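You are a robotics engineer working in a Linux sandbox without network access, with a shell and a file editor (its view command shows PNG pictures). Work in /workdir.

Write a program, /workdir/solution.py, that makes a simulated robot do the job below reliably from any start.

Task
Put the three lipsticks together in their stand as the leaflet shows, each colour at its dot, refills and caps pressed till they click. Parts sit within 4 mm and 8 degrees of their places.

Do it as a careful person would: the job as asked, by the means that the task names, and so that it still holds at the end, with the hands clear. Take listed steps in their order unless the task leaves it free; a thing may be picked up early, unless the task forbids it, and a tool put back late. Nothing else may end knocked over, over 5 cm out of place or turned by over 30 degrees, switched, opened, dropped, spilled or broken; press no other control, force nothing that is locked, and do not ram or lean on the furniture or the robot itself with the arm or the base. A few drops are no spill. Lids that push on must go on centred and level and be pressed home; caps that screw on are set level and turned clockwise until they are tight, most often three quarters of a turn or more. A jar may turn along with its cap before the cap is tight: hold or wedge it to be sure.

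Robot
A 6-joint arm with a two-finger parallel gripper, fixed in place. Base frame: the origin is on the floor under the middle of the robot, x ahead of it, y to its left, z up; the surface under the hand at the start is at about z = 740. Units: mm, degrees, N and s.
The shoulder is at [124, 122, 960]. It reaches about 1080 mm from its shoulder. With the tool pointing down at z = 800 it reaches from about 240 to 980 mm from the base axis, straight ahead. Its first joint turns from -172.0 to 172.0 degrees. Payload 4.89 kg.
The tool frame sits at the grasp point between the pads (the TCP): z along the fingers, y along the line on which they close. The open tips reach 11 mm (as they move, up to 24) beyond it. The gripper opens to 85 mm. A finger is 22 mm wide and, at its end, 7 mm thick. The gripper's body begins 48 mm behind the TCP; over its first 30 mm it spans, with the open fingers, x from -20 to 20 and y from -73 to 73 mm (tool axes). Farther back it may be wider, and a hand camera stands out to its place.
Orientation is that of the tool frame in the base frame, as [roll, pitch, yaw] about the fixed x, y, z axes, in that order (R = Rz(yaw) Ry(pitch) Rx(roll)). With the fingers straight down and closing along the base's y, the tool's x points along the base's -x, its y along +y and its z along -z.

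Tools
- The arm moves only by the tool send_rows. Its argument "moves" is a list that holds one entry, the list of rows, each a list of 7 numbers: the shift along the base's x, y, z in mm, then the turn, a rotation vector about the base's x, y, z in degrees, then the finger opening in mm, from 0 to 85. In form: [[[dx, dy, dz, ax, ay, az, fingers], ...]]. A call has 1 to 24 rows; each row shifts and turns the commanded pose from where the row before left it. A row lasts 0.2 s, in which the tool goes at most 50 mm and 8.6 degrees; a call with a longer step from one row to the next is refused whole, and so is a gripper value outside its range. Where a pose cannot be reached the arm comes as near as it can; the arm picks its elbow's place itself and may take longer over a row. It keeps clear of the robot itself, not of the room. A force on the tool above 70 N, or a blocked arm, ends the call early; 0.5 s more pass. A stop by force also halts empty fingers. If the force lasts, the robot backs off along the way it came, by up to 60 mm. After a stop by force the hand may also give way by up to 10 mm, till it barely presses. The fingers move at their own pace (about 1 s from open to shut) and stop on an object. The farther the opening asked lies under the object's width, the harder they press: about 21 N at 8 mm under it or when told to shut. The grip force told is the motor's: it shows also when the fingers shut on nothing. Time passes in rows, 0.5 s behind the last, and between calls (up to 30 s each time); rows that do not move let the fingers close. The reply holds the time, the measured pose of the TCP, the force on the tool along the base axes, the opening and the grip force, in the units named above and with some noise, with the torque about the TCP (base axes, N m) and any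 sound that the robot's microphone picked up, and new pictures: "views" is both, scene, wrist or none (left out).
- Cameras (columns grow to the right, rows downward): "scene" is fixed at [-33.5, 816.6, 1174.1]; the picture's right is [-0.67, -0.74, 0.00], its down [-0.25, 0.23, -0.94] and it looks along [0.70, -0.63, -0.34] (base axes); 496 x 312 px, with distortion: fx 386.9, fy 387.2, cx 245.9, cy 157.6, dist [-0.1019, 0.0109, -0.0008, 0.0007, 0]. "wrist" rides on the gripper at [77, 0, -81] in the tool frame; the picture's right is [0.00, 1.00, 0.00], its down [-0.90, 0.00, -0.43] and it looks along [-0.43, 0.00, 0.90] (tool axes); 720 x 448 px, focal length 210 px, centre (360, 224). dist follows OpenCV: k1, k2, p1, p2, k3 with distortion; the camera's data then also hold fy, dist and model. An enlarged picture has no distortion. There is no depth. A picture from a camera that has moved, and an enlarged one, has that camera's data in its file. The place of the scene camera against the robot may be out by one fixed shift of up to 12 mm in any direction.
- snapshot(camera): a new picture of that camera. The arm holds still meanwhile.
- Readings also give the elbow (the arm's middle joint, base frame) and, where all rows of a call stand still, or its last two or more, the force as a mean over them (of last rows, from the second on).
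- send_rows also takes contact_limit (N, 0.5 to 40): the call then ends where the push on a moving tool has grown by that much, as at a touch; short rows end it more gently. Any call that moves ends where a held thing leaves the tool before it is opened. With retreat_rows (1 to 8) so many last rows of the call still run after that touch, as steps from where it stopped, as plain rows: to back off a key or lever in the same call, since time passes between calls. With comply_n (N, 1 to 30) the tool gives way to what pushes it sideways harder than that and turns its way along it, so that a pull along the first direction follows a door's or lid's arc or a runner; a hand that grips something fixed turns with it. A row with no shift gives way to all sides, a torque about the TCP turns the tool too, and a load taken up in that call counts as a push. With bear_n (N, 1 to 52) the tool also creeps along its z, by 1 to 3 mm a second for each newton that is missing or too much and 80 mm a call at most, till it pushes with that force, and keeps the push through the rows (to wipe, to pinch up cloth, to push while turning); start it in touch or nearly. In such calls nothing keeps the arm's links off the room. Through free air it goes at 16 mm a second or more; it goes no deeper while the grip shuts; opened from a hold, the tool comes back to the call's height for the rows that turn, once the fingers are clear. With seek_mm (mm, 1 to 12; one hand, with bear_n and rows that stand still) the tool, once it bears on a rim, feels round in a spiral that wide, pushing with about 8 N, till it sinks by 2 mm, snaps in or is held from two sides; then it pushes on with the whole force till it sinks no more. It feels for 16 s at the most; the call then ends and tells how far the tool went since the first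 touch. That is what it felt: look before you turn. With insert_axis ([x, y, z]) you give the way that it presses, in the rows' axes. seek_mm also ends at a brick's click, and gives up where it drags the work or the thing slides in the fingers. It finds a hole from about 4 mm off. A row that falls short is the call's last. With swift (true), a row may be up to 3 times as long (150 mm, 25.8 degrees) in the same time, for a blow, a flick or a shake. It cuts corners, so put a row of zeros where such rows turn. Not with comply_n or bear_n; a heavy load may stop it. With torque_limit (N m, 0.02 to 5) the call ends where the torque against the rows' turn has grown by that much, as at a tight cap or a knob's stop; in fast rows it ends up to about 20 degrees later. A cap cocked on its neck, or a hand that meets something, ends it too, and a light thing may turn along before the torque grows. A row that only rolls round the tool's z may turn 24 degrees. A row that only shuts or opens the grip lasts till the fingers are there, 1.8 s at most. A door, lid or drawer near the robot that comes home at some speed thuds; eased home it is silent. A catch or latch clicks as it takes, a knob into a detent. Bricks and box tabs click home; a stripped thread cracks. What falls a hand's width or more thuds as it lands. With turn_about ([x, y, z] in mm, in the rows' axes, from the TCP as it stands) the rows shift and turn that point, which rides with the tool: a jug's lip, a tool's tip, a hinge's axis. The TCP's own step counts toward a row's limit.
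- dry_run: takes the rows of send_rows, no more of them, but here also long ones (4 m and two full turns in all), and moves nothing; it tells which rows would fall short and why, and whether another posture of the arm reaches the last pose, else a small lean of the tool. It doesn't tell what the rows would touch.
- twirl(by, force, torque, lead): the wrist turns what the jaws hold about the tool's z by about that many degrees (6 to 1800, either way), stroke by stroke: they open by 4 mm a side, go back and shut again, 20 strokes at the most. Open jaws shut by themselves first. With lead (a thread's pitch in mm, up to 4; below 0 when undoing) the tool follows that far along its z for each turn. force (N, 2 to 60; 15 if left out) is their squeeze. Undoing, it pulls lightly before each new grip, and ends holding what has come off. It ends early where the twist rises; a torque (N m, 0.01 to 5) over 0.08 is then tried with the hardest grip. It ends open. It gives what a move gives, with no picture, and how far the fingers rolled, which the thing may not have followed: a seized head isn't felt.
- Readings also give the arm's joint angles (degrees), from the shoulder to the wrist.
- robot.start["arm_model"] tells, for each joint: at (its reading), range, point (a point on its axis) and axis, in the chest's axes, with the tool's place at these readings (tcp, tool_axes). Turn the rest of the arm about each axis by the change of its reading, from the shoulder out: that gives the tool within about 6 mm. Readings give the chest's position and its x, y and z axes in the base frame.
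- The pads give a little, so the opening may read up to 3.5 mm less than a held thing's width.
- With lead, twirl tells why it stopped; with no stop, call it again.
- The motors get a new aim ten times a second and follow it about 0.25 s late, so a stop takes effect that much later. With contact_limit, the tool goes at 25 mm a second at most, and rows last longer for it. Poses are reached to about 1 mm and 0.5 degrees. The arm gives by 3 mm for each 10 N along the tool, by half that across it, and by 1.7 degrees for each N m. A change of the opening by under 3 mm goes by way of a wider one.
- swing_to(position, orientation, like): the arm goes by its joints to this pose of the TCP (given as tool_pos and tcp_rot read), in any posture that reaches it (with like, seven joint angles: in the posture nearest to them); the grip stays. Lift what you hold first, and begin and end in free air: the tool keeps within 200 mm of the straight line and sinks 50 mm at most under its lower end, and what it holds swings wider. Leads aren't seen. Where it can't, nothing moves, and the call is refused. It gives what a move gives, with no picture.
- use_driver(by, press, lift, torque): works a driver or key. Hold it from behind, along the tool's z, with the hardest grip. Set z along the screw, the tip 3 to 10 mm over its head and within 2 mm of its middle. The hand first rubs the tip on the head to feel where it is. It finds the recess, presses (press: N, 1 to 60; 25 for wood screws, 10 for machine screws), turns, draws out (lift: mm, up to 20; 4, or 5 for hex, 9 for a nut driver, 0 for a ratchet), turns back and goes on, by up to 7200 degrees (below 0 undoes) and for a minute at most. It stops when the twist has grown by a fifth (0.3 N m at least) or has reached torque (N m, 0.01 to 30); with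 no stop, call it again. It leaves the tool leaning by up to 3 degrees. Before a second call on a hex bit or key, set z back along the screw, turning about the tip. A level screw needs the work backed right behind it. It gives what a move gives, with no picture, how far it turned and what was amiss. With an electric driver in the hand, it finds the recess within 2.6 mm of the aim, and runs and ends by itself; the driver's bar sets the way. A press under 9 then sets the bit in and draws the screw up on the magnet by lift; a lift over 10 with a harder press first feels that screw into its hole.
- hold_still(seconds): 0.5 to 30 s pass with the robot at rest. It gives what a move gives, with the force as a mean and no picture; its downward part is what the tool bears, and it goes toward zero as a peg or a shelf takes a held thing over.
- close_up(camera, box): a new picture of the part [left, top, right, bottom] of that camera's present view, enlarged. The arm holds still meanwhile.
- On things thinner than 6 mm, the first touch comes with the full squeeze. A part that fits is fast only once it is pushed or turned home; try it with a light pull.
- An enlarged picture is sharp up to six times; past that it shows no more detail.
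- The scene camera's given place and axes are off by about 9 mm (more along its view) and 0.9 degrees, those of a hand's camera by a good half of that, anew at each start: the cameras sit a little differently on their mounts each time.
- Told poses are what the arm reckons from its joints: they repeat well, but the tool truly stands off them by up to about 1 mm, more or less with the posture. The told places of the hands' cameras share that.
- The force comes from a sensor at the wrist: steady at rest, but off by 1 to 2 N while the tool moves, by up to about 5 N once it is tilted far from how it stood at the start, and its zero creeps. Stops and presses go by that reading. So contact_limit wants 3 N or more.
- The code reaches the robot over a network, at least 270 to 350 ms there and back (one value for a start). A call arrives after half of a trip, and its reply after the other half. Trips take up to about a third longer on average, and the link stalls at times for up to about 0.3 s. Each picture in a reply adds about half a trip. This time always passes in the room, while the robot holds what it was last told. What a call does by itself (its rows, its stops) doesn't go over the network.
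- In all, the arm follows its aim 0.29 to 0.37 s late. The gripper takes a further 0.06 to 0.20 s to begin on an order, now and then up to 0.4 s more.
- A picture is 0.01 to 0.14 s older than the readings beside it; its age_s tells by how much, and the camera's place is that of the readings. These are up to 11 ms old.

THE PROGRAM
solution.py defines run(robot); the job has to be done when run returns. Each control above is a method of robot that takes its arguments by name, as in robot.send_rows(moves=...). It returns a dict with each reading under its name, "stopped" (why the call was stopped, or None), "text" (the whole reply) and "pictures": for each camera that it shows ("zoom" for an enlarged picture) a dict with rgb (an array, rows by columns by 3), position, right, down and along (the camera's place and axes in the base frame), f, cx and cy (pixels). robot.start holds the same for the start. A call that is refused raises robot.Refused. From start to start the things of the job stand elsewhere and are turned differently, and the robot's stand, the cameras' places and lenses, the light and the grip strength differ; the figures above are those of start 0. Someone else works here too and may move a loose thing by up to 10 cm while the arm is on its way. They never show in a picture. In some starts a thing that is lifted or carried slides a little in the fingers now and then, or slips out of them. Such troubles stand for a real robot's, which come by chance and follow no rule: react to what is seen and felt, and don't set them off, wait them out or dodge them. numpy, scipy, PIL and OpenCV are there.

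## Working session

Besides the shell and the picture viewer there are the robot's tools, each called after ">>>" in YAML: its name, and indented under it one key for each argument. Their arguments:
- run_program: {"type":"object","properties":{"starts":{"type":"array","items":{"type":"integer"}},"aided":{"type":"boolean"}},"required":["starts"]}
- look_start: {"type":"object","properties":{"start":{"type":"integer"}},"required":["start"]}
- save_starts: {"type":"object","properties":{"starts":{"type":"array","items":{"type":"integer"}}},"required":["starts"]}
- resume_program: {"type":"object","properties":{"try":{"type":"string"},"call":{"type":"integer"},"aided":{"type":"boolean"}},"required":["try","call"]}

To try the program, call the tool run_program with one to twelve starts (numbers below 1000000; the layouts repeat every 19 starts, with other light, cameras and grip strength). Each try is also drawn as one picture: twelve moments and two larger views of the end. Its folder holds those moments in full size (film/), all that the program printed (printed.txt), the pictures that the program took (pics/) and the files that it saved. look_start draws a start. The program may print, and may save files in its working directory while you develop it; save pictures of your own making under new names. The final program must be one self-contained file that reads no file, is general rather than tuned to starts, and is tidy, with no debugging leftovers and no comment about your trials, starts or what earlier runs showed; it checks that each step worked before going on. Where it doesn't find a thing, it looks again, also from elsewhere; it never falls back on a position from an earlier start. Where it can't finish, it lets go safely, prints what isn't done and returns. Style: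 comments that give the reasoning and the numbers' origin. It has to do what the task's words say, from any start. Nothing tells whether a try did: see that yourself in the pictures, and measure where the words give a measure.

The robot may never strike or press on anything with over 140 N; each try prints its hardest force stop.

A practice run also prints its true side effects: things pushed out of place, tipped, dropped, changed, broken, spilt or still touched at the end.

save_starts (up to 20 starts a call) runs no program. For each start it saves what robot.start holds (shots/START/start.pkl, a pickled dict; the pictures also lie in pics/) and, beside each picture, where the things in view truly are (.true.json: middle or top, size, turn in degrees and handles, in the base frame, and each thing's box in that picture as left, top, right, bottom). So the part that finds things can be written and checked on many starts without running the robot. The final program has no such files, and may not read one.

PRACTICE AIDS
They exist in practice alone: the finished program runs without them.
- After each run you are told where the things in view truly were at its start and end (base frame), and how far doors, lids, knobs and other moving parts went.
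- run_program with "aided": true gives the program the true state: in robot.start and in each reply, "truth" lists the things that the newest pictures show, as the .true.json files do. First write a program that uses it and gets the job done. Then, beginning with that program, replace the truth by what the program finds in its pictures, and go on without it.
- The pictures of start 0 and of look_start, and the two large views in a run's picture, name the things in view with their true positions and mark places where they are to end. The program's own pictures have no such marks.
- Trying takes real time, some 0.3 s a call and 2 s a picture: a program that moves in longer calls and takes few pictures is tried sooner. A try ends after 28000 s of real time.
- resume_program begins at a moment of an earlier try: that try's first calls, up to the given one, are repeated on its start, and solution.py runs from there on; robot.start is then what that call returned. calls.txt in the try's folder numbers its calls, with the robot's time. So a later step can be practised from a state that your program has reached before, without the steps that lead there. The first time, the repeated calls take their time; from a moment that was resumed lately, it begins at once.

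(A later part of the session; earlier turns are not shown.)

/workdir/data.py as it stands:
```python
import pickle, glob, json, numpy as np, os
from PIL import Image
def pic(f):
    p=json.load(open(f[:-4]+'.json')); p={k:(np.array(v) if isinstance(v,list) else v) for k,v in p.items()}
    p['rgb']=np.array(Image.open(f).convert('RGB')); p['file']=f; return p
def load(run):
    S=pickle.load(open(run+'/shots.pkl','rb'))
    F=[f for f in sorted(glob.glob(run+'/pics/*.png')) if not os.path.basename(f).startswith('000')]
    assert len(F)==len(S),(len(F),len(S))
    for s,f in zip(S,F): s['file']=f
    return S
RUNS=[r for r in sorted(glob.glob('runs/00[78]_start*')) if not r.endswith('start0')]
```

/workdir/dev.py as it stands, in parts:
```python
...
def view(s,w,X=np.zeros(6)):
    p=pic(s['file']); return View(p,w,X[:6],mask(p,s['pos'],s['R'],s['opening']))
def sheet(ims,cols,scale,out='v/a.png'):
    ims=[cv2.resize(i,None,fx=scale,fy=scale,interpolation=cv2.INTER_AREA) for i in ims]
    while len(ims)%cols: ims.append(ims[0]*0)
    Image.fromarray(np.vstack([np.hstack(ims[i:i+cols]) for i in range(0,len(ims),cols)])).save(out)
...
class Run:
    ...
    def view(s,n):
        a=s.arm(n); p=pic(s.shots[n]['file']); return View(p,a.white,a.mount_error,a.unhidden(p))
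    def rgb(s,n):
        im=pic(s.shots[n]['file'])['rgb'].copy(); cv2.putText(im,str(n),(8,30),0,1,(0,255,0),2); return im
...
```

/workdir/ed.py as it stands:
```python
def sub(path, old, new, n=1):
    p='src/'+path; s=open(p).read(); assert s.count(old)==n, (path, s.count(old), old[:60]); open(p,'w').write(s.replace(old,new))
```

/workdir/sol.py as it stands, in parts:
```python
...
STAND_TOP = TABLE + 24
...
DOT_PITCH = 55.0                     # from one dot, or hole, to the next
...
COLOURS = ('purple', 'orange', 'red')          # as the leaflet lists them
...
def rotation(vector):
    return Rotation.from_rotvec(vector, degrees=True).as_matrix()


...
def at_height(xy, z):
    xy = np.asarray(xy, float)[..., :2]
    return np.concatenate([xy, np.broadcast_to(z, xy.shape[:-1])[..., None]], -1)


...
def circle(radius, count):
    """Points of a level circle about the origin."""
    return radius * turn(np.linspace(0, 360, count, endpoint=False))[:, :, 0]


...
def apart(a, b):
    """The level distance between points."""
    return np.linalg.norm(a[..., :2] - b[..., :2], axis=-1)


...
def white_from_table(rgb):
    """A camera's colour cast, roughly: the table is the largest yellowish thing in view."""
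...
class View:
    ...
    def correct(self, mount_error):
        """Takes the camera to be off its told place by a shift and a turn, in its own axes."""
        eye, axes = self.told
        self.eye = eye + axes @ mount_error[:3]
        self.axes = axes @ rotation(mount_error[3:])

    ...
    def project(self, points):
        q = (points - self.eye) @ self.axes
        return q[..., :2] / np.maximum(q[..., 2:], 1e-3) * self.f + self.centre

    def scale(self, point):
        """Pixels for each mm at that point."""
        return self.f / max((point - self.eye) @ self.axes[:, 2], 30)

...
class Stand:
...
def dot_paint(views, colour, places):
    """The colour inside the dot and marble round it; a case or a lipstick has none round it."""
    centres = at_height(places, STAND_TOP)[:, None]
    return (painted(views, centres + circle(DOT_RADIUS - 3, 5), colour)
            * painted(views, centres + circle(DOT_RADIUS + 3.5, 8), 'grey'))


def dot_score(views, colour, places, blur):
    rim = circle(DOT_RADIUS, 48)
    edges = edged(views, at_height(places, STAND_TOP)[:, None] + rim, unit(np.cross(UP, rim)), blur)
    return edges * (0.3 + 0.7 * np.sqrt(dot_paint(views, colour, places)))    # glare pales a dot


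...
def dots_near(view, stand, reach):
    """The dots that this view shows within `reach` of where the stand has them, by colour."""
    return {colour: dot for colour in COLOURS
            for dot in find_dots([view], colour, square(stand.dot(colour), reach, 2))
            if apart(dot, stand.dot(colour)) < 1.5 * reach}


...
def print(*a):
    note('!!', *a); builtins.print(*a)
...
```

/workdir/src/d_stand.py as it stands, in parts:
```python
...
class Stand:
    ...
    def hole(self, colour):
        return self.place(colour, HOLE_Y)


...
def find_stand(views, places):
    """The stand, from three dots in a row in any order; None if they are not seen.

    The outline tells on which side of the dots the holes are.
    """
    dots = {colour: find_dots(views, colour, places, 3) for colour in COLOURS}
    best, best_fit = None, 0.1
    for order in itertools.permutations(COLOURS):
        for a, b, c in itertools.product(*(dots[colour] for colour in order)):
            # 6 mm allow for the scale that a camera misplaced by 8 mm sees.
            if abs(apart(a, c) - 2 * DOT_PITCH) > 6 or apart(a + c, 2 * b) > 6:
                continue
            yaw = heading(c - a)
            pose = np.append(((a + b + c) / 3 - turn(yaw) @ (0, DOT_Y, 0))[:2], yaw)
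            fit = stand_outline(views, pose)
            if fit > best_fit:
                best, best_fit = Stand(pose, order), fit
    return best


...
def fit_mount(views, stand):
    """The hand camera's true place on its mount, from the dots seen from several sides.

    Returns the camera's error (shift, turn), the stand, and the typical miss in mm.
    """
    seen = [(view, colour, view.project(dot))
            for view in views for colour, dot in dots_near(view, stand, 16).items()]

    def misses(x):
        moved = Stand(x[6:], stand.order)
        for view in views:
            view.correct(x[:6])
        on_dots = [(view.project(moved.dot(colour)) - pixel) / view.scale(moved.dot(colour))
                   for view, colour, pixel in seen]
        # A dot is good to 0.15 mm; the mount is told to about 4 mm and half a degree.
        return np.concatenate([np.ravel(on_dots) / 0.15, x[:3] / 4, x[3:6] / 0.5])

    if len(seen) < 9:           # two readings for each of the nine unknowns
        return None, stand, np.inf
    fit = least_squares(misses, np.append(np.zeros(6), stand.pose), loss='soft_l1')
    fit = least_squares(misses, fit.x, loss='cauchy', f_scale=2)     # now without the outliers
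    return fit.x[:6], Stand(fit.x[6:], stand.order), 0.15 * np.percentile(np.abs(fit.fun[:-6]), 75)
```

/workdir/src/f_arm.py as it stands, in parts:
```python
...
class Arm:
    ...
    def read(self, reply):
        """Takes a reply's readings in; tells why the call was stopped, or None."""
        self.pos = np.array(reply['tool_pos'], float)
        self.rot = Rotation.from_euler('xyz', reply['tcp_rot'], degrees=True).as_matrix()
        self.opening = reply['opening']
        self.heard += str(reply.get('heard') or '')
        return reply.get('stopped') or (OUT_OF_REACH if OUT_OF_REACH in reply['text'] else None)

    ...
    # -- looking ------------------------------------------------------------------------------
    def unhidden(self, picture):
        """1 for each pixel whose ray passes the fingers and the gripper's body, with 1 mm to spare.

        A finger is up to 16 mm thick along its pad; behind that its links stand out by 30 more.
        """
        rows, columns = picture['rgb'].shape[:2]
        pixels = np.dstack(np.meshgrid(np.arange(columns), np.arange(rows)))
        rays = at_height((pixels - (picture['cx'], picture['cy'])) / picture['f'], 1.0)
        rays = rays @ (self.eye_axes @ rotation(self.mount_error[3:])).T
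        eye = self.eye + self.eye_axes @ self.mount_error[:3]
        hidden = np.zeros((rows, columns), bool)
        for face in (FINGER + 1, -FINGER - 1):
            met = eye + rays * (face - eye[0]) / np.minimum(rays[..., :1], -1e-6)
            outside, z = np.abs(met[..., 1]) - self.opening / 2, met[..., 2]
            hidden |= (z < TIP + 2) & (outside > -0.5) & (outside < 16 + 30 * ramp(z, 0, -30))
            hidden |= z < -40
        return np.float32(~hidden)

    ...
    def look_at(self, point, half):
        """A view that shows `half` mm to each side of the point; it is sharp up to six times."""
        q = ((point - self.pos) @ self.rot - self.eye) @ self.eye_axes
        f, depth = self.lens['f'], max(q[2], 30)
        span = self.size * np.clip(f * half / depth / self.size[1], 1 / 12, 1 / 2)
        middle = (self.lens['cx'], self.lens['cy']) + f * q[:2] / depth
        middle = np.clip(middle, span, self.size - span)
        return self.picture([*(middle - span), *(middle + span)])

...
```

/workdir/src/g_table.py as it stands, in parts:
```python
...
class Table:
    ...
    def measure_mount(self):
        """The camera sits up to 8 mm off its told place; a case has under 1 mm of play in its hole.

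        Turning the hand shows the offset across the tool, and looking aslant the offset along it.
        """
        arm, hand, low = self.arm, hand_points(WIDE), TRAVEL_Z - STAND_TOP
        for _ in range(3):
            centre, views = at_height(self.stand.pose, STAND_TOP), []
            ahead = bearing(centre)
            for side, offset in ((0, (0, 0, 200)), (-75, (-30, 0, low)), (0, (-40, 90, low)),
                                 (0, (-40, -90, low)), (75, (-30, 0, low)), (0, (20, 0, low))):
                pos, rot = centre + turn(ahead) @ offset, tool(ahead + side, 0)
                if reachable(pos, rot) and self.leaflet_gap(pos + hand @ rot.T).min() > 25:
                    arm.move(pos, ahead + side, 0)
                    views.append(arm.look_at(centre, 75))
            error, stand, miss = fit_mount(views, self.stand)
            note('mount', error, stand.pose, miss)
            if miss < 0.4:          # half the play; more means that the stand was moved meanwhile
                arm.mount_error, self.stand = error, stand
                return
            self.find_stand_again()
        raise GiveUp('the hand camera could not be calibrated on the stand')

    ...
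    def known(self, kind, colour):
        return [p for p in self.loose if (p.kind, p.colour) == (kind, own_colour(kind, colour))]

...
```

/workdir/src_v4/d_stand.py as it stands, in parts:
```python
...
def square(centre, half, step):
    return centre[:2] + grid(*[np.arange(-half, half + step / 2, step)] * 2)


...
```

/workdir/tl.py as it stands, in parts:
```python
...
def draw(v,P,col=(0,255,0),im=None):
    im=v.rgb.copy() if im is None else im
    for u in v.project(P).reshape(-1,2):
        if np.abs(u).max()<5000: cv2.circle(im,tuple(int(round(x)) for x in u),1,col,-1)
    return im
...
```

```bash
cd /workdir && cat > t105.py <<'E'
from dev import *
r=Run('runs/027_start105'); print(r.d['white'], r.d['X'], r.d['stand'])
vs=[r.view(n) for n in (12,14,16,18,20,22)]
st=r.d['stand']
if not isinstance(st,Stand): print(type(st))
ims=[]
for v in vs:
    d=dots_near(v,st,16)
    print({c:(np.round(p[:2],2), round(float(dot_score([v],c,p[None],1.0)[0]),2), round(float(dot_paint([v],c,p[None])[0]),2)) for c,p in d.items()})
    im=v.rgb.copy()
    for c,p in d.items(): im=draw(v,p+circle(7,24),(0,255,0),im)
    ims.append(im)
sheet(ims,3,0.7)
E
python t105.py; cat shots/105/pics/*wrist.true.json 2>/dev/null | head -5; ls runs/027_start105 | head; grep -i -m3 stand runs/027_start105/printed.txt
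```

```text
[0.04 0.05] [0. 0. 0. 0. 0. 0.] [ 461.22  472.4  -133.95]
<class 'numpy.ndarray'>
calls.txt
film
film.png
log.txt
pics
printed.txt
shots.pkl
solution.py
Not finished, as the hand camera could not be calibrated on the stand.  Not in the stand: case (purple), case (orange), case (red), refill (purple), refill (orange), refill (red), cap (purple), cap (orange), cap (red).Traceback (most recent call last):
  File "/workdir/t105.py", line 8, in <module>
    d=dots_near(v,st,16)
  File "/workdir/sol.py", line 501, in dots_near
    for dot in find_dots([view], colour, square(stand.dot(colour), reach, 2))
                                                ~~~~~~~~~^^^^^^^^
numpy._core._exceptions._UFuncNoLoopError: ufunc 'multiply' did not contain a loop with signature matching types (dtype('<U32'), dtype('<U6')) -> None
```

```bash
cd /workdir && cat devtail.py | head -80; cat > t105.py <<'E'
from dev import *
r=Run('runs/027_start105'); print(r.d.keys())
vs=[r.view(n) for n in (12,14,16,18,20,22)]
for order in itertools.permutations(COLOURS):
    st=Stand(np.array([451.,473,-133.3]),order)
    if len(dots_near(vs[0],st,16))==3: break
print(order)
ims=[]
for v in vs:
    d=dots_near(v,st,16)
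    print({c:(np.round(p[:2],2), round(float(dot_score([v],c,p[None],1.0)[0]),2), round(float(dot_paint([v],c,p[None])[0]),2)) for c,p in d.items()})
    im=v.rgb.copy()
    for c,p in d.items(): im=draw(v,p+circle(7,24),(0,255,0),im)
    ims.append(im)
sheet(ims,3,0.7)
E
python t105.py
```

```text
# ---- development only
import pickle, builtins, time
np.set_printoptions(precision=2, suppress=True, linewidth=200)
_LOG = None
def _fmt(x):
    if isinstance(x, Part): return f'<{x.colour} {x.kind} {x.foot} {"" if x.axis[2] > .9999 else x.axis} s={x.score:.2f}>'
    if isinstance(x, (float, np.floating)): return f'{x:.2f}'
    return str(x)
def note(*a):
    if _LOG: builtins.print(*map(_fmt, a), file=_LOG, flush=True)
def print(*a):
    note('!!', *a); builtins.print(*a)
class _Spy:
    def __init__(s, robot):
        s.r = robot; s.start = robot.start; s.Refused = robot.Refused; s.n = 0; s.shots = []; s.last = robot.start
        s.rng = np.random.default_rng(int(np.sum(robot.start['pictures']['wrist']['rgb'][::7, ::7]))); s.since = None; s.plan = None; s.dropped = set(); s.job = None
    def inject(s, name, k):
        if name != 'send_rows' or not DROP: return None
        rows = k['moves'][0]; job = s.job
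        if not job.held: s.since = None; return None
        if not np.any(np.array(rows)[:, :6]): return None
        step = len(job.table.seated)
        if s.since is None:
            s.since = 0; s.plan = s.rng.choice(PHASES) if step not in s.dropped and s.rng.random() < DROP else None
        s.since += 1
        if s.since != s.plan: return None
        s.dropped.add(step); cut = int(s.rng.integers(0, len(rows)))
        rows = rows[:cut] + [r[:6] + [s.last['opening'] + 9] for r in (rows + [[0] * 7] * 3)[cut:cut + 3]]
        a = s.r.send_rows(moves=[rows], views='none'); b = s.r.send_rows(moves=[[[0] * 7]], views='none')
        note('DROP', STEPS[step], 'phase', s.plan, a['tool_pos'], a.get('heard'), b.get('heard'))
        return dict(b, stopped='the held thing left the tool')
    def __getattr__(s, name):
        def call(**k):
            r = s.inject(name, k) or getattr(s.r, name)(**k); s.n += 1
            if 'tool_pos' in r:
                s.last = r
                note(f'  #{s.n}', name[:4], r['clock'], r['tool_pos'], 'F', r['wrist_force'], 'o', r['opening'], r.get('heard') or '', (r['stopped'] or '')[:70], 'SHORT' if 'out of reach' in r['text'] else '', {a: b for a, b in k.items() if a not in ('moves', 'views')} or '')
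            else:
                s.shots.append(dict(n=s.n, pos=s.last['tool_pos'], rot=s.last['tcp_rot'], opening=s.last['opening'], truth=r.get('truth')))
                note(f'  #{s.n}', name[:4])
                if s.last['opening'] < 25 and r.get('truth'):
                    R = Rotation.from_euler('xyz', s.last['tcp_rot'], degrees=True).as_matrix()
                    t = min(r['truth'], key=lambda t: np.linalg.norm(np.array(t['centre']) - s.last['tool_pos']))
                    note('   true', t['name'], (np.array(t['centre']) - s.last['tool_pos']) @ R, 'tilt', t['tilt'])
            return r
        return call
_run = run
_Job = Job
def run(robot):
    global _LOG, Job
    _LOG = open('log.txt', 'w'); spy = _Spy(robot); jobs = []
    def Job(r): jobs.append(_Job(r)); spy.job = jobs[-1]; return jobs[-1]
    try: _run(spy)
    finally:
        j = jobs[0]; note('END seated', len(j.table.seated), 'clock', spy.last['clock'], 'cpu', time.process_time())
        pickle.dump(dict(shots=spy.shots, white=j.arm.white, X=j.arm.mount_error, leaflet=j.table.leaflet, stand=j.table.stand and j.table.stand.pose), open('shots.pkl', 'wb'))
dict_keys(['shots', 'white', 'X', 'leaflet', 'stand'])
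('red', 'orange', 'purple')
{'purple': (array([404.62, 454.89]), 0.57, 1.0), 'orange': (array([440.36, 492.01]), 0.61, 1.0), 'red': (array([475.16, 529.24]), 0.58, 1.0)}
{'purple': (array([403.87, 448.24]), 0.47, 1.0), 'orange': (array([439.11, 484.36]), 0.5, 1.0), 'red': (array([473.83, 521.24]), 0.48, 1.0)}
{'purple': (array([395.92, 456.26]), 0.5, 1.0), 'orange': (array([431.61, 492.84]), 0.53, 1.0), 'red': (array([467.91, 528.19]), 0.53, 1.0)}
{'purple': (array([408.42, 446.54]), 0.49, 1.0), 'orange': (array([443.44, 483.09]), 0.45, 0.74)}
{'purple': (array([398.37, 452.74]), 0.56, 1.0), 'orange': (array([433.69, 489.26]), 0.56, 1.0), 'red': (array([469.13, 525.84]), 0.53, 1.0)}
{'purple': (array([405.72, 455.04]), 0.48, 1.0), 'orange': (array([439.31, 490.34]), 0.41, 0.7), 'red': (array([476.03, 527.02]), 0.52, 1.0)}
```

View /workdir/v/a.png

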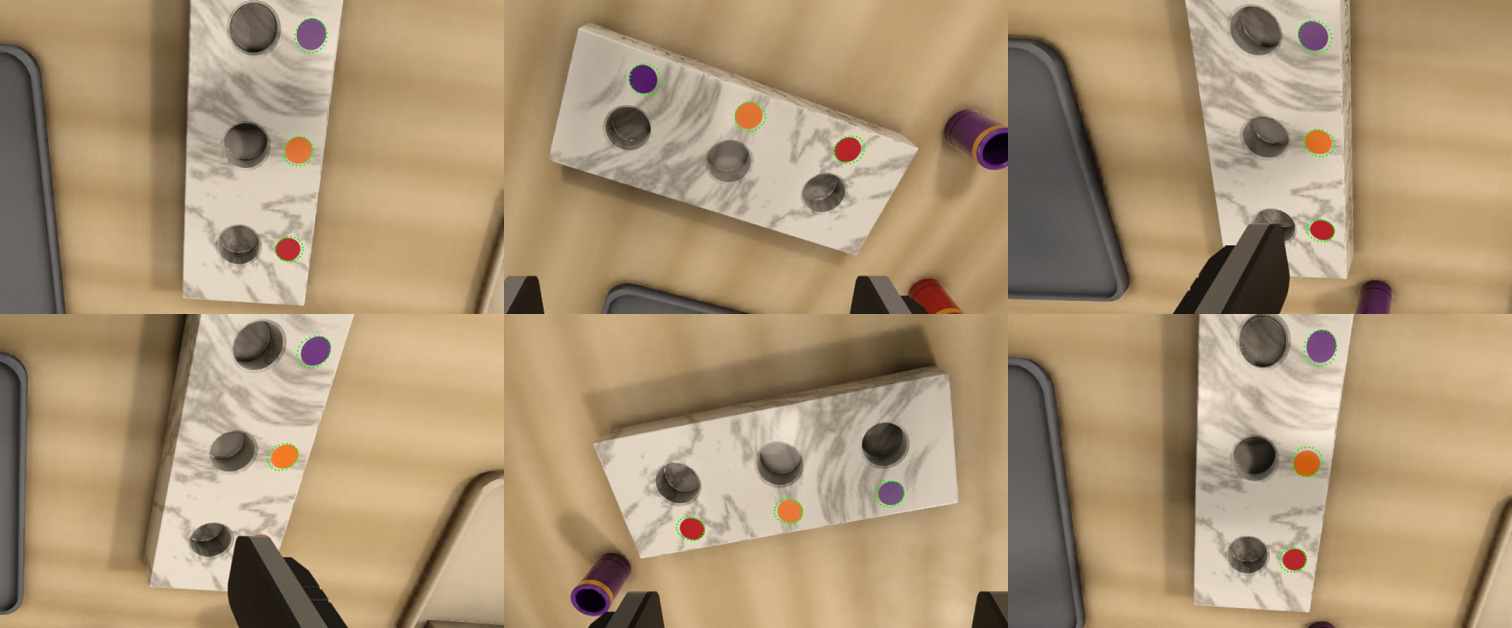

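>>> save_starts:
  starts: [105]

```text
shots/105: start.pkl, pics/000_scene.true.json, pics/000_wrist.true.json
```

```bash
cd /workdir && python - <<'E'
import json
for t in json.load(open('shots/105/pics/000_scene.true.json')) if isinstance(json.load(open('shots/105/pics/000_scene.true.json')),list) else [json.load(open('shots/105/pics/000_scene.true.json'))]:
    print(str(t)[:260])
E
grep -h mount runs/*/log.txt | cut -c1-60 | awk '{gsub(/[\[\]]/," "); print $2,$3,$4}' | sort -k3 -n | awk '{printf "%s/%s/%s  ",$1,$2,$3}'
```

```text
{'time_s': 0.0, 'things': [{'name': 'lipstick stand', 'centre': [451.0, 473.0, 752.0], 'size': [180.0, 70.0, 24.0], 'yaw': -134.0, 'tilt': 0, 'foot_top_z': [740.0, 764.0], 'box': [196, 199, 267, 232]}, {'name': 'red lipstick case', 'centre': [602.0, 549.0, 758
-0.52/-2.1/-21.11  0.45/-1.64/-21.03  -5.03/-0.4/-20.25  5.28/2.27/-11.59  -3.02/-4.12/-8.93  -1.25/2.58/-7.53  -1.76/-2.67/-6.35  -0.22/5.12/-6.05  -1.94/3.35/-5.21  0.42/-1.8/-4.98  -0.06/-0.26/-4.54  0.06/-0.17/-4.44  -0.63/0.55/-4.39  0.03/0.75/-3.92  3.18/-3.85/-3.73  1.12/-1.55/-2.95  -1.33/3.36/-2.93  -1.28/3.38/-2.91  -1.36/3.22/-2.91  5.36/-4.94/-2.9  -1.04/-2.25/-2.11  1.71/2.42/-2.02  3.57/-2.41/-1.89  -2.86/1.39/-1.84  -2.77/0.19/-1.58  -3.07/0.57/-1.27  4.54/-3.45/-1.14  1.3/2.47/0.08  -2.63/-1.2/0.88  -2.37/-1.71/0.93  4.68/-0.56/1.43  -2.48/-0.77/2.44  6.13/3.56/3.68  -4.87/0.24/4.01  -5.57/2.21/5.63  8.99/5.01/5.77  -0.15/-3.34/5.8  -0.93/-1.94/5.84  8.97/4.95/5.86  -1.93/0.37/5.91  -6.54/4.42/6.2  1.79/-2.09/6.59  1.09/3.76/6.69  5.38/2.79/7.6  -0.72/-1.51/9.12  8.58/-3.91/9.98  1.21/-2.82/13.25  
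```

```bash
cd /workdir && cp -r src src_v5 && python - <<'E'
from ed import sub
sub('d_stand.py','''            # 6 mm allow for the scale that a camera misplaced by 8 mm sees.
            if abs(apart(a, c) - 2 * DOT_PITCH) > 6 or apart(a + c, 2 * b) > 6:''','''            # 12 mm allow for the scale that a camera sees which is 30 mm off along its view.
            if abs(apart(a, c) - 2 * DOT_PITCH) > 12 or apart(a + c, 2 * b) > 6:''')
sub('d_stand.py','''    seen = [(view, colour, view.project(dot))
            for view in views for colour, dot in dots_near(view, stand, 16).items()]

    def misses(x):
        moved = Stand(x[6:], stand.order)
        for view in views:
            view.correct(x[:6])
        on_dots = [(view.project(moved.dot(colour)) - pixel) / view.scale(moved.dot(colour))
                   for view, colour, pixel in seen]
        # A dot is good to 0.15 mm; the mount is told to about 4 mm and half a degree.
        return np.concatenate([np.ravel(on_dots) / 0.15, x[:3] / 4, x[3:6] / 0.5])

    if len(seen) < 9:           # two readings for each of the nine unknowns
        return None, stand, np.inf
    fit = least_squares(misses, np.append(np.zeros(6), stand.pose), loss='soft_l1')
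    fit = least_squares(misses, fit.x, loss='cauchy', f_scale=2)     # now without the outliers
    return fit.x[:6], Stand(fit.x[6:], stand.order), 0.15 * np.percentile(np.abs(fit.fun[:-6]), 75)''','''    def adopt(x):
        for view in views:
            view.correct(x[:6])
        return Stand(x[6:], stand.order)

    def misses(x):
        moved = adopt(x)
        on_dots = [(view.project(moved.dot(colour)) - pixel) / view.scale(moved.dot(colour))
                   for view, colour, pixel in seen]
        # A dot is good to 0.15 mm.  The mount is told to about 4 mm across the view, 7 along it
        # and half a degree.
        return np.concatenate([np.ravel(on_dots) / 0.15, x[:3] / (4, 4, 7), x[3:6] / 0.5])

    # An error along the view makes the dots seem the wrong size, which spoils their centres, so
    # they are measured again after a first fit.
    x = np.append(np.zeros(6), stand.pose)
    for reach in (30, 6):
        seen = [(view, colour, view.project(dot))
                for view in views for colour, dot in dots_near(view, adopt(x), reach).items()]
        if len(seen) < 9:           # two readings for each of the nine unknowns
            return None, stand, np.inf
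        x = least_squares(misses, x, loss='soft_l1').x
        x = least_squares(misses, x, loss='cauchy', f_scale=2).x     # now without the outliers
    return x[:6], adopt(x), 0.15 * np.percentile(np.abs(misses(x)[:-6]), 75)''')
sub('g_table.py','"""The camera sits up to 8 mm off its told place; a case has under 1 mm of play in its hole.','"""The camera may sit 20 mm off its told place; a case has under 1 mm of play in its hole.')
sub('f_arm.py','''        rays = rays @ (self.eye_axes @ rotation(self.mount_error[3:])).T
        eye = self.eye + self.eye_axes @ self.mount_error[:3]
''','''        eye, axes = self.camera()
        rays = rays @ axes.T
''')
sub('f_arm.py','''    def unhidden(self, picture):''','''    def camera(self):
        """The camera's place and axes in the tool, as truly as they are known."""
        return (self.eye + self.eye_axes @ self.mount_error[:3],
                self.eye_axes @ rotation(self.mount_error[3:]))

    def unhidden(self, picture):''')
sub('f_arm.py','''        q = ((point - self.pos) @ self.rot - self.eye) @ self.eye_axes
''','''        eye, axes = self.camera()
        q = ((point - self.pos) @ self.rot - eye) @ axes
''')
E
./build.sh && cat > tmount.py <<'E'
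from dev import *
import re,sys
rng=np.random.default_rng(0)
for path in sorted(glob.glob('runs/*/shots.pkl'))[-14:]:
    path=os.path.dirname(path)
    L=open(path+'/log.txt').read().split('\n')
    k=[i for i,l in enumerate(L) if l.startswith('mount')]
    if not k: continue
    ns=[]
    for l in L[:k[0]][::-1]:
        m=re.match(r'  #(\d+) (\w+)',l)
        if m and m[2]=='clos': ns.append(int(m[1]))
        if len(ns)>1 and ns[-2]-ns[-1]==1: ns=ns[:-2]; break
    r=Run(path); X=r.d['X'].copy(); r.d['X']=np.zeros(6)
    pose=np.array([float(x) for x in re.findall(r'\[(.*?)\]',L[k[0]])[1].split()])
    vs=[r.view(n) for n in ns]
    v=vs[-1]
    st=find_stand([v],at_height(square(pose,120,4),STAND_TOP)) or find_stand([vs[0]],at_height(square(pose,120,4),STAND_TOP))
    if st is None: print(path,'no stand'); continue
    t=time.time(); e,s,miss=fit_mount(vs,st)
    print(path[5:],len(vs),'old',X[:3],L[k[0]].split()[-1],'new',e[:3],e[3:],round(miss,2),s.pose-pose,round(time.time()-t,1))
E
python tmount.py
```

```text
022_start72 6 old [-0.15 -3.34  5.8 ] 0.06 new [-0.03 -3.21  5.82] [-0.2   0.74 -0.1 ] 0.06 [-0.03 -0.02 -0.01] 1.1
022_start75 6 old [-1.25  2.58 -7.53] 0.10 new [-1.58  2.46 -7.55] [0.12 0.05 0.36] 0.07 [ 0.1  -0.05  0.12] 1.2
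023_start44 6 old [-2.63 -1.2   0.88] 0.07 new [-2.58 -1.25  0.88] [-0.2   0.07 -0.07] 0.07 [ 0.02  0.   -0.01] 1.1
023_start45 6 old [8.99 5.01 5.77] 0.11 new [8.98 4.98 5.82] [-0.39 -0.09 -0.01] 0.12 [-0.02 -0.01 -0.  ] 1.5
023_start47 6 old [-1.28  3.38 -2.91] 0.12 new [-1.38  3.46 -2.93] [-0.03 -0.39  0.32] 0.1 [ 0.02  0.01 -0.01] 1.1
024_start47 6 old [-1.33  3.36 -2.93] 0.11 new [-1.49  3.31 -2.9 ] [-0.06 -0.37  0.32] 0.1 [0.   0.02 0.  ] 1.1
024_start48 6 old [ 0.06 -0.17 -4.44] 0.10 new [ 0.16 -0.18 -4.5 ] [-0.14  0.09  0.24] 0.09 [-0.01  0.01 -0.01] 1.0
024_start49 6 old [-5.57  2.21  5.63] 0.09 new [-5.51  2.29  5.65] [0.09 0.24 0.03] 0.09 [-0.01 -0.02 -0.03] 1.1
024_start51 6 old [-1.04 -2.25 -2.11] 0.10 new [-0.96 -2.27 -2.1 ] [0.09 0.48 0.22] 0.1 [-0. -0.  0.] 1.1
025_start48 6 old [-0.06 -0.26 -4.54] 0.09 new [ 0.02 -0.21 -4.52] [-0.14  0.12  0.25] 0.12 [ 0.01 -0.01 -0.03] 1.0
025_start52 6 old [ 4.54 -3.45 -1.14] 0.15 new [ 4.51 -3.4  -1.12] [0.19 0.22 0.1 ] 0.16 [ 0.    0.   -0.01] 1.0
025_start53 6 old [-4.87  0.24  4.01] 0.10 new [-4.9   0.41  4.05] [-0.19  0.41  0.51] 0.09 [ 0.   -0.01 -0.02] 1.1
027_start105 6 old [0. 0. 0.] 0.41 new [ -0.11   0.32 -20.43] [ 0.43  0.08 -0.12] 0.12 [-0.51 -0.75 -0.53] 1.2
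027_start107 6 old [ 1.71  2.42 -2.02] 0.12 new [ 1.83  2.58 -2.  ] [-0.56  0.22  0.23] 0.1 [ 0.01  0.02 -0.05] 1.0
```

>>> save_starts:
  starts: [200,201,202,203,204,205,206,207,208,209,210,211,212,213,214,215,216,217,218,219]

```text
shots/200: start.pkl, pics/000_scene.true.json, pics/000_wrist.true.json
shots/201: start.pkl, pics/000_scene.true.json, pics/000_wrist.true.json
shots/202: start.pkl, pics/000_scene.true.json, pics/000_wrist.true.json
shots/203: start.pkl, pics/000_scene.true.json, pics/000_wrist.true.json
shots/204: start.pkl, pics/000_scene.true.json, pics/000_wrist.true.json
shots/205: start.pkl, pics/000_scene.true.json, pics/000_wrist.true.json
shots/206: start.pkl, pics/000_scene.true.json, pics/000_wrist.true.json
shots/207: start.pkl, pics/000_scene.true.json, pics/000_wrist.true.json
shots/208: start.pkl, pics/000_scene.true.json, pics/000_wrist.true.json
shots/209: start.pkl, pics/000_scene.true.json, pics/000_wrist.true.json
shots/210: start.pkl, pics/000_scene.true.json, pics/000_wrist.true.json
shots/211: start.pkl, pics/000_scene.true.json, pics/000_wrist.true.json
shots/212: start.pkl, pics/000_scene.true.json, pics/000_wrist.true.json
shots/213: start.pkl, pics/000_scene.true.json, pics/000_wrist.true.json
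shots/214: start.pkl, pics/000_scene.true.json, pics/000_wrist.true.json
shots/215: start.pkl, pics/000_scene.true.json, pics/000_wrist.true.json
shots/216: start.pkl, pics/000_scene.true.json, pics/000_wrist.true.json
shots/217: start.pkl, pics/000_scene.true.json, pics/000_wrist.true.json
shots/218: start.pkl, pics/000_scene.true.json, pics/000_wrist.true.json
shots/219: start.pkl, pics/000_scene.true.json, pics/000_wrist.true.json
```

>>> save_starts:
  starts: [220,221,222,223,224,225,226,227,228,229,230,231,232,233,234,235,236,237,238,239]

```text
shots/220: start.pkl, pics/000_scene.true.json, pics/000_wrist.true.json
shots/221: start.pkl, pics/000_scene.true.json, pics/000_wrist.true.json
shots/222: start.pkl, pics/000_scene.true.json, pics/000_wrist.true.json
shots/223: start.pkl, pics/000_scene.true.json, pics/000_wrist.true.json
shots/224: start.pkl, pics/000_scene.true.json, pics/000_wrist.true.json
shots/225: start.pkl, pics/000_scene.true.json, pics/000_wrist.true.json
shots/226: start.pkl, pics/000_scene.true.json, pics/000_wrist.true.json
shots/227: start.pkl, pics/000_scene.true.json, pics/000_wrist.true.json
shots/228: start.pkl, pics/000_scene.true.json, pics/000_wrist.true.json
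shots/229: start.pkl, pics/000_scene.true.json, pics/000_wrist.true.json
shots/230: start.pkl, pics/000_scene.true.json, pics/000_wrist.true.json
shots/231: start.pkl, pics/000_scene.true.json, pics/000_wrist.true.json
shots/232: start.pkl, pics/000_scene.true.json, pics/000_wrist.true.json
shots/233: start.pkl, pics/000_scene.true.json, pics/000_wrist.true.json
shots/234: start.pkl, pics/000_scene.true.json, pics/000_wrist.true.json
shots/235: start.pkl, pics/000_scene.true.json, pics/000_wrist.true.json
shots/236: start.pkl, pics/000_scene.true.json, pics/000_wrist.true.json
shots/237: start.pkl, pics/000_scene.true.json, pics/000_wrist.true.json
shots/238: start.pkl, pics/000_scene.true.json, pics/000_wrist.true.json
shots/239: start.pkl, pics/000_scene.true.json, pics/000_wrist.true.json
```

>>> save_starts:
  starts: [240,241,242,243,244,245,246,247,248,249,250,251,252,253,254,255,256,257,258,259]

```text
shots/240: start.pkl, pics/000_scene.true.json, pics/000_wrist.true.json
shots/241: start.pkl, pics/000_scene.true.json, pics/000_wrist.true.json
shots/242: start.pkl, pics/000_scene.true.json, pics/000_wrist.true.json
shots/243: start.pkl, pics/000_scene.true.json, pics/000_wrist.true.json
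shots/244: start.pkl, pics/000_scene.true.json, pics/000_wrist.true.json
shots/245: start.pkl, pics/000_scene.true.json, pics/000_wrist.true.json
shots/246: start.pkl, pics/000_scene.true.json, pics/000_wrist.true.json
shots/247: start.pkl, pics/000_scene.true.json, pics/000_wrist.true.json
shots/248: start.pkl, pics/000_scene.true.json, pics/000_wrist.true.json
shots/249: start.pkl, pics/000_scene.true.json, pics/000_wrist.true.json
shots/250: start.pkl, pics/000_scene.true.json, pics/000_wrist.true.json
shots/251: start.pkl, pics/000_scene.true.json, pics/000_wrist.true.json
shots/252: start.pkl, pics/000_scene.true.json, pics/000_wrist.true.json
shots/253: start.pkl, pics/000_scene.true.json, pics/000_wrist.true.json
shots/254: start.pkl, pics/000_scene.true.json, pics/000_wrist.true.json
shots/255: start.pkl, pics/000_scene.true.json, pics/000_wrist.true.json
shots/256: start.pkl, pics/000_scene.true.json, pics/000_wrist.true.json
shots/257: start.pkl, pics/000_scene.true.json, pics/000_wrist.true.json
shots/258: start.pkl, pics/000_scene.true.json, pics/000_wrist.true.json
shots/259: start.pkl, pics/000_scene.true.json, pics/000_wrist.true.json
```

>>> save_starts:
  starts: [260,261,262,263,264,265,266,267,268,269,270,271,272,273,274,275,276,277,278,279]

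```text
shots/260: start.pkl, pics/000_scene.true.json, pics/000_wrist.true.json
shots/261: start.pkl, pics/000_scene.true.json, pics/000_wrist.true.json
shots/262: start.pkl, pics/000_scene.true.json, pics/000_wrist.true.json
shots/263: start.pkl, pics/000_scene.true.json, pics/000_wrist.true.json
shots/264: start.pkl, pics/000_scene.true.json, pics/000_wrist.true.json
shots/265: start.pkl, pics/000_scene.true.json, pics/000_wrist.true.json
shots/266: start.pkl, pics/000_scene.true.json, pics/000_wrist.true.json
shots/267: start.pkl, pics/000_scene.true.json, pics/000_wrist.true.json
shots/268: start.pkl, pics/000_scene.true.json, pics/000_wrist.true.json
shots/269: start.pkl, pics/000_scene.true.json, pics/000_wrist.true.json
shots/270: start.pkl, pics/000_scene.true.json, pics/000_wrist.true.json
shots/271: start.pkl, pics/000_scene.true.json, pics/000_wrist.true.json
shots/272: start.pkl, pics/000_scene.true.json, pics/000_wrist.true.json
shots/273: start.pkl, pics/000_scene.true.json, pics/000_wrist.true.json
shots/274: start.pkl, pics/000_scene.true.json, pics/000_wrist.true.json
shots/275: start.pkl, pics/000_scene.true.json, pics/000_wrist.true.json
shots/276: start.pkl, pics/000_scene.true.json, pics/000_wrist.true.json
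shots/277: start.pkl, pics/000_scene.true.json, pics/000_wrist.true.json
shots/278: start.pkl, pics/000_scene.true.json, pics/000_wrist.true.json
shots/279: start.pkl, pics/000_scene.true.json, pics/000_wrist.true.json
```

>>> save_starts:
  starts: [280,281,282,283,284,285,286,287,288,289,290,291,292,293,294,295,296,297,298,299]

```text
shots/280: start.pkl, pics/000_scene.true.json, pics/000_wrist.true.json
shots/281: start.pkl, pics/000_scene.true.json, pics/000_wrist.true.json
shots/282: start.pkl, pics/000_scene.true.json, pics/000_wrist.true.json
shots/283: start.pkl, pics/000_scene.true.json, pics/000_wrist.true.json
shots/284: start.pkl, pics/000_scene.true.json, pics/000_wrist.true.json
shots/285: start.pkl, pics/000_scene.true.json, pics/000_wrist.true.json
shots/286: start.pkl, pics/000_scene.true.json, pics/000_wrist.true.json
shots/287: start.pkl, pics/000_scene.true.json, pics/000_wrist.true.json
shots/288: start.pkl, pics/000_scene.true.json, pics/000_wrist.true.json
shots/289: start.pkl, pics/000_scene.true.json, pics/000_wrist.true.json
shots/290: start.pkl, pics/000_scene.true.json, pics/000_wrist.true.json
shots/291: start.pkl, pics/000_scene.true.json, pics/000_wrist.true.json
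shots/292: start.pkl, pics/000_scene.true.json, pics/000_wrist.true.json
shots/293: start.pkl, pics/000_scene.true.json, pics/000_wrist.true.json
shots/294: start.pkl, pics/000_scene.true.json, pics/000_wrist.true.json
shots/295: start.pkl, pics/000_scene.true.json, pics/000_wrist.true.json
shots/296: start.pkl, pics/000_scene.true.json, pics/000_wrist.true.json
shots/297: start.pkl, pics/000_scene.true.json, pics/000_wrist.true.json
shots/298: start.pkl, pics/000_scene.true.json, pics/000_wrist.true.json
shots/299: start.pkl, pics/000_scene.true.json, pics/000_wrist.true.json
```

>>> save_starts:
  starts: [300,301,302,303,304,305,306,307,308,309,310,311,312,313,314,315,316,317,318,319]

```text
shots/300: start.pkl, pics/000_scene.true.json, pics/000_wrist.true.json
shots/301: start.pkl, pics/000_scene.true.json, pics/000_wrist.true.json
shots/302: start.pkl, pics/000_scene.true.json, pics/000_wrist.true.json
shots/303: start.pkl, pics/000_scene.true.json, pics/000_wrist.true.json
shots/304: start.pkl, pics/000_scene.true.json, pics/000_wrist.true.json
shots/305: start.pkl, pics/000_scene.true.json, pics/000_wrist.true.json
shots/306: start.pkl, pics/000_scene.true.json, pics/000_wrist.true.json
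shots/307: start.pkl, pics/000_scene.true.json, pics/000_wrist.true.json
shots/308: start.pkl, pics/000_scene.true.json, pics/000_wrist.true.json
shots/309: start.pkl, pics/000_scene.true.json, pics/000_wrist.true.json
shots/310: start.pkl, pics/000_scene.true.json, pics/000_wrist.true.json
shots/311: start.pkl, pics/000_scene.true.json, pics/000_wrist.true.json
shots/312: start.pkl, pics/000_scene.true.json, pics/000_wrist.true.json
shots/313: start.pkl, pics/000_scene.true.json, pics/000_wrist.true.json
shots/314: start.pkl, pics/000_scene.true.json, pics/000_wrist.true.json
shots/315: start.pkl, pics/000_scene.true.json, pics/000_wrist.true.json
shots/316: start.pkl, pics/000_scene.true.json, pics/000_wrist.true.json
shots/317: start.pkl, pics/000_scene.true.json, pics/000_wrist.true.json
shots/318: start.pkl, pics/000_scene.true.json, pics/000_wrist.true.json
shots/319: start.pkl, pics/000_scene.true.json, pics/000_wrist.true.json
```

>>> save_starts:
  starts: [320,321,322,323,324,325,326,327,328,329,330,331,332,333,334,335,336,337,338,339]

```text
shots/320: start.pkl, pics/000_scene.true.json, pics/000_wrist.true.json
shots/321: start.pkl, pics/000_scene.true.json, pics/000_wrist.true.json
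shots/322: start.pkl, pics/000_scene.true.json, pics/000_wrist.true.json
shots/323: start.pkl, pics/000_scene.true.json, pics/000_wrist.true.json
shots/324: start.pkl, pics/000_scene.true.json, pics/000_wrist.true.json
shots/325: start.pkl, pics/000_scene.true.json, pics/000_wrist.true.json
shots/326: start.pkl, pics/000_scene.true.json, pics/000_wrist.true.json
shots/327: start.pkl, pics/000_scene.true.json, pics/000_wrist.true.json
shots/328: start.pkl, pics/000_scene.true.json, pics/000_wrist.true.json
shots/329: start.pkl, pics/000_scene.true.json, pics/000_wrist.true.json
shots/330: start.pkl, pics/000_scene.true.json, pics/000_wrist.true.json
shots/331: start.pkl, pics/000_scene.true.json, pics/000_wrist.true.json
shots/332: start.pkl, pics/000_scene.true.json, pics/000_wrist.true.json
shots/333: start.pkl, pics/000_scene.true.json, pics/000_wrist.true.json
shots/334: start.pkl, pics/000_scene.true.json, pics/000_wrist.true.json
shots/335: start.pkl, pics/000_scene.true.json, pics/000_wrist.true.json
shots/336: start.pkl, pics/000_scene.true.json, pics/000_wrist.true.json
shots/337: start.pkl, pics/000_scene.true.json, pics/000_wrist.true.json
shots/338: start.pkl, pics/000_scene.true.json, pics/000_wrist.true.json
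shots/339: start.pkl, pics/000_scene.true.json, pics/000_wrist.true.json
```

>>> save_starts:
  starts: [340,341,342,343,344,345,346,347,348,349,350,351,352,353,354,355,356,357,358,359]

```text
shots/340: start.pkl, pics/000_scene.true.json, pics/000_wrist.true.json
shots/341: start.pkl, pics/000_scene.true.json, pics/000_wrist.true.json
shots/342: start.pkl, pics/000_scene.true.json, pics/000_wrist.true.json
shots/343: start.pkl, pics/000_scene.true.json, pics/000_wrist.true.json
shots/344: start.pkl, pics/000_scene.true.json, pics/000_wrist.true.json
shots/345: start.pkl, pics/000_scene.true.json, pics/000_wrist.true.json
shots/346: start.pkl, pics/000_scene.true.json, pics/000_wrist.true.json
shots/347: start.pkl, pics/000_scene.true.json, pics/000_wrist.true.json
shots/348: start.pkl, pics/000_scene.true.json, pics/000_wrist.true.json
shots/349: start.pkl, pics/000_scene.true.json, pics/000_wrist.true.json
shots/350: start.pkl, pics/000_scene.true.json, pics/000_wrist.true.json
shots/351: start.pkl, pics/000_scene.true.json, pics/000_wrist.true.json
shots/352: start.pkl, pics/000_scene.true.json, pics/000_wrist.true.json
shots/353: start.pkl, pics/000_scene.true.json, pics/000_wrist.true.json
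shots/354: start.pkl, pics/000_scene.true.json, pics/000_wrist.true.json
shots/355: start.pkl, pics/000_scene.true.json, pics/000_wrist.true.json
shots/356: start.pkl, pics/000_scene.true.json, pics/000_wrist.true.json
shots/357: start.pkl, pics/000_scene.true.json, pics/000_wrist.true.json
shots/358: start.pkl, pics/000_scene.true.json, pics/000_wrist.true.json
shots/359: start.pkl, pics/000_scene.true.json, pics/000_wrist.true.json
```

```bash
cd /workdir && ls shots | wc -l && cat > scan.py <<'E'
import pickle, glob, os, numpy as np, cv2
rows=[]
for d in sorted(glob.glob('shots/*'),key=lambda d:int(d[6:])):
    s=pickle.load(open(d+'/start.pkl','rb')); p=s['pictures']['wrist']; im=np.asarray(p['rgb'])
    g=im.astype(np.float32).mean(2)
    rows.append((int(d[6:]),im,p['f'],s['tool_pos']))
pickle.dump(rows,open('scan.pkl','wb'))
from dev import sheet
sheet([r[1] for r in rows if r[0] in (0,45,105,200)],2,0.7)
E
python scan.py
```

```text
240
```

View /workdir/v/a.png

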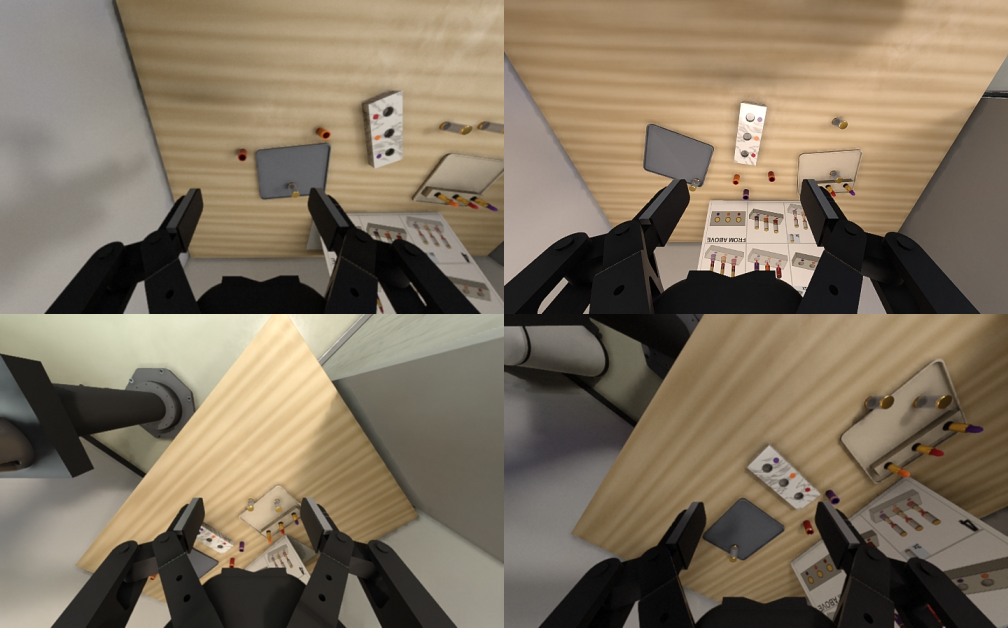

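```bash
cd /workdir && cat > scan2.py <<'E'
import pickle, numpy as np, cv2
from sol import tints, white_from_table
rows=pickle.load(open('scan.pkl','rb')); im0=rows[0][1]
def L(im): return cv2.GaussianBlur(np.log(im.astype(np.float32).max(2)+15),(0,0),1)
T=[(L(im0)[258:300,255:300],(33,12)),(L(im0)[258:300,431:476],(12,12))]
out=[]
for n,im,f,pos in rows:
    l=L(im); tips=[]
    for k,(t,o) in enumerate(T):
        x0=200 if k==0 else 370
        r=cv2.matchTemplate(l[215:350,x0:x0+150],t,cv2.TM_CCOEFF_NORMED); _,m,_,p=cv2.minMaxLoc(r)
        tips.append((p[0]+x0+o[0],p[1]+215+o[1],m))
    (a,b,m1),(c,d,m2)=tips
    z=f*85/(c-a); x=((a+c)/2-360)*z/f; y=((b+d)/2-224)*z/f
    g=im.astype(np.float32); hp=g-cv2.medianBlur(im,3); w=white_from_table(im)
    out.append((n,x,y,z,min(m1,m2),f,np.percentile(g.max(2),80),(g.max(2)>=254).mean(),hp[20:200].std(),w[0],w[1],pos[2],np.degrees(np.arctan2(pos[1],pos[0])),np.hypot(*pos[:2])))
A=np.array(out); np.save('scan.npy',A)
names='x y z match f bright clip grain wa wb z0 bear rad'.split()
good=A[A[:,4]>.75]; print(len(good),len(A))
for i,nm in enumerate(names,1):
    B=good if i<4 else A
    o=B[np.argsort(B[:,i])]; print(nm,'med %.2f'%np.median(B[:,i]),'low',[(int(r[0]),round(r[i],2)) for r in o[:4]],'high',[(int(r[0]),round(r[i],2)) for r in o[-4:]])
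print(A[A[:,0]==105][:,:5],A[A[:,0]==45][:,:5])
E
python scan2.py | sed 's/np.float64//g'
```

```text
230 240
x med -0.26 low [(63, (-8.73)), (347, (-8.5)), (45, (-8.29)), (25, (-7.29))] high [(357, (7.43)), (73, (8.5)), (312, (8.8)), (317, (10.07))]
y med 22.83 low [(2, (12.68)), (217, (15.26)), (327, (15.38)), (351, (15.61))] high [(211, (30.2)), (27, (30.32)), (5, (30.6)), (9, (32.02))]
z med 114.89 low [(2, (98.38)), (286, (98.38)), (210, (98.93)), (331, (99.48))] high [(229, (128.11)), (105, (128.11)), (256, (128.11)), (280, (128.11))]
match med 0.88 low [(14, (0.62)), (253, (0.66)), (299, (0.66)), (341, (0.71))] high [(334, (0.93)), (245, (0.93)), (301, (0.96)), (0, (1.0))]
f med 209.50 low [(0, (209.5)), (1, (209.5)), (2, (209.5)), (3, (209.5))] high [(356, (209.5)), (357, (209.5)), (358, (209.5)), (359, (209.5))]
bright med 162.00 low [(210, (102.0)), (56, (109.0)), (212, (122.0)), (327, (123.0))] high [(306, (216.0)), (305, (218.0)), (238, (238.0)), (271, (243.0))]
clip med 0.00 low [(0, (0.0)), (3, (0.0)), (7, (0.0)), (5, (0.0))] high [(308, (0.04)), (2, (0.04)), (238, (0.05)), (271, (0.14))]
grain med 1.74 low [(226, (0.62)), (73, (0.64)), (36, (0.65)), (22, (0.7))] high [(345, (4.91)), (272, (5.29)), (296, (5.49)), (229, (6.09))]
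wa med 0.03 low [(48, (-0.08)), (63, (-0.06)), (258, (-0.06)), (349, (-0.05))] high [(299, (0.12)), (285, (0.12)), (306, (0.14)), (330, (0.15))]
wb med 0.04 low [(63, (-0.08)), (349, (-0.07)), (333, (-0.06)), (342, (-0.06))] high [(314, (0.14)), (354, (0.14)), (225, (0.14)), (17, (0.17))]
z0 med 1043.95 low [(17, (983.9)), (53, (984.1)), (353, (984.2)), (200, (984.6))] high [(7, (1092.2)), (65, (1092.6)), (287, (1093.8)), (325, (1093.8))]
bear med 27.09 low [(254, (-50.69)), (7, (-44.26)), (307, (-42.83)), (60, (-42.33))] high [(6, (99.9)), (59, (104.48)), (21, (108.93)), (287, (111.82))]
rad med 560.61 low [(8, (433.08)), (50, (436.69)), (58, (436.94)), (284, (441.45))] high [(77, (644.91)), (7, (645.64)), (326, (646.39)), (65, (646.59))]
[[105.     0.31  24.77 128.11   0.82]] [[ 45.    -8.29  17.1  108.58   0.84]]
```

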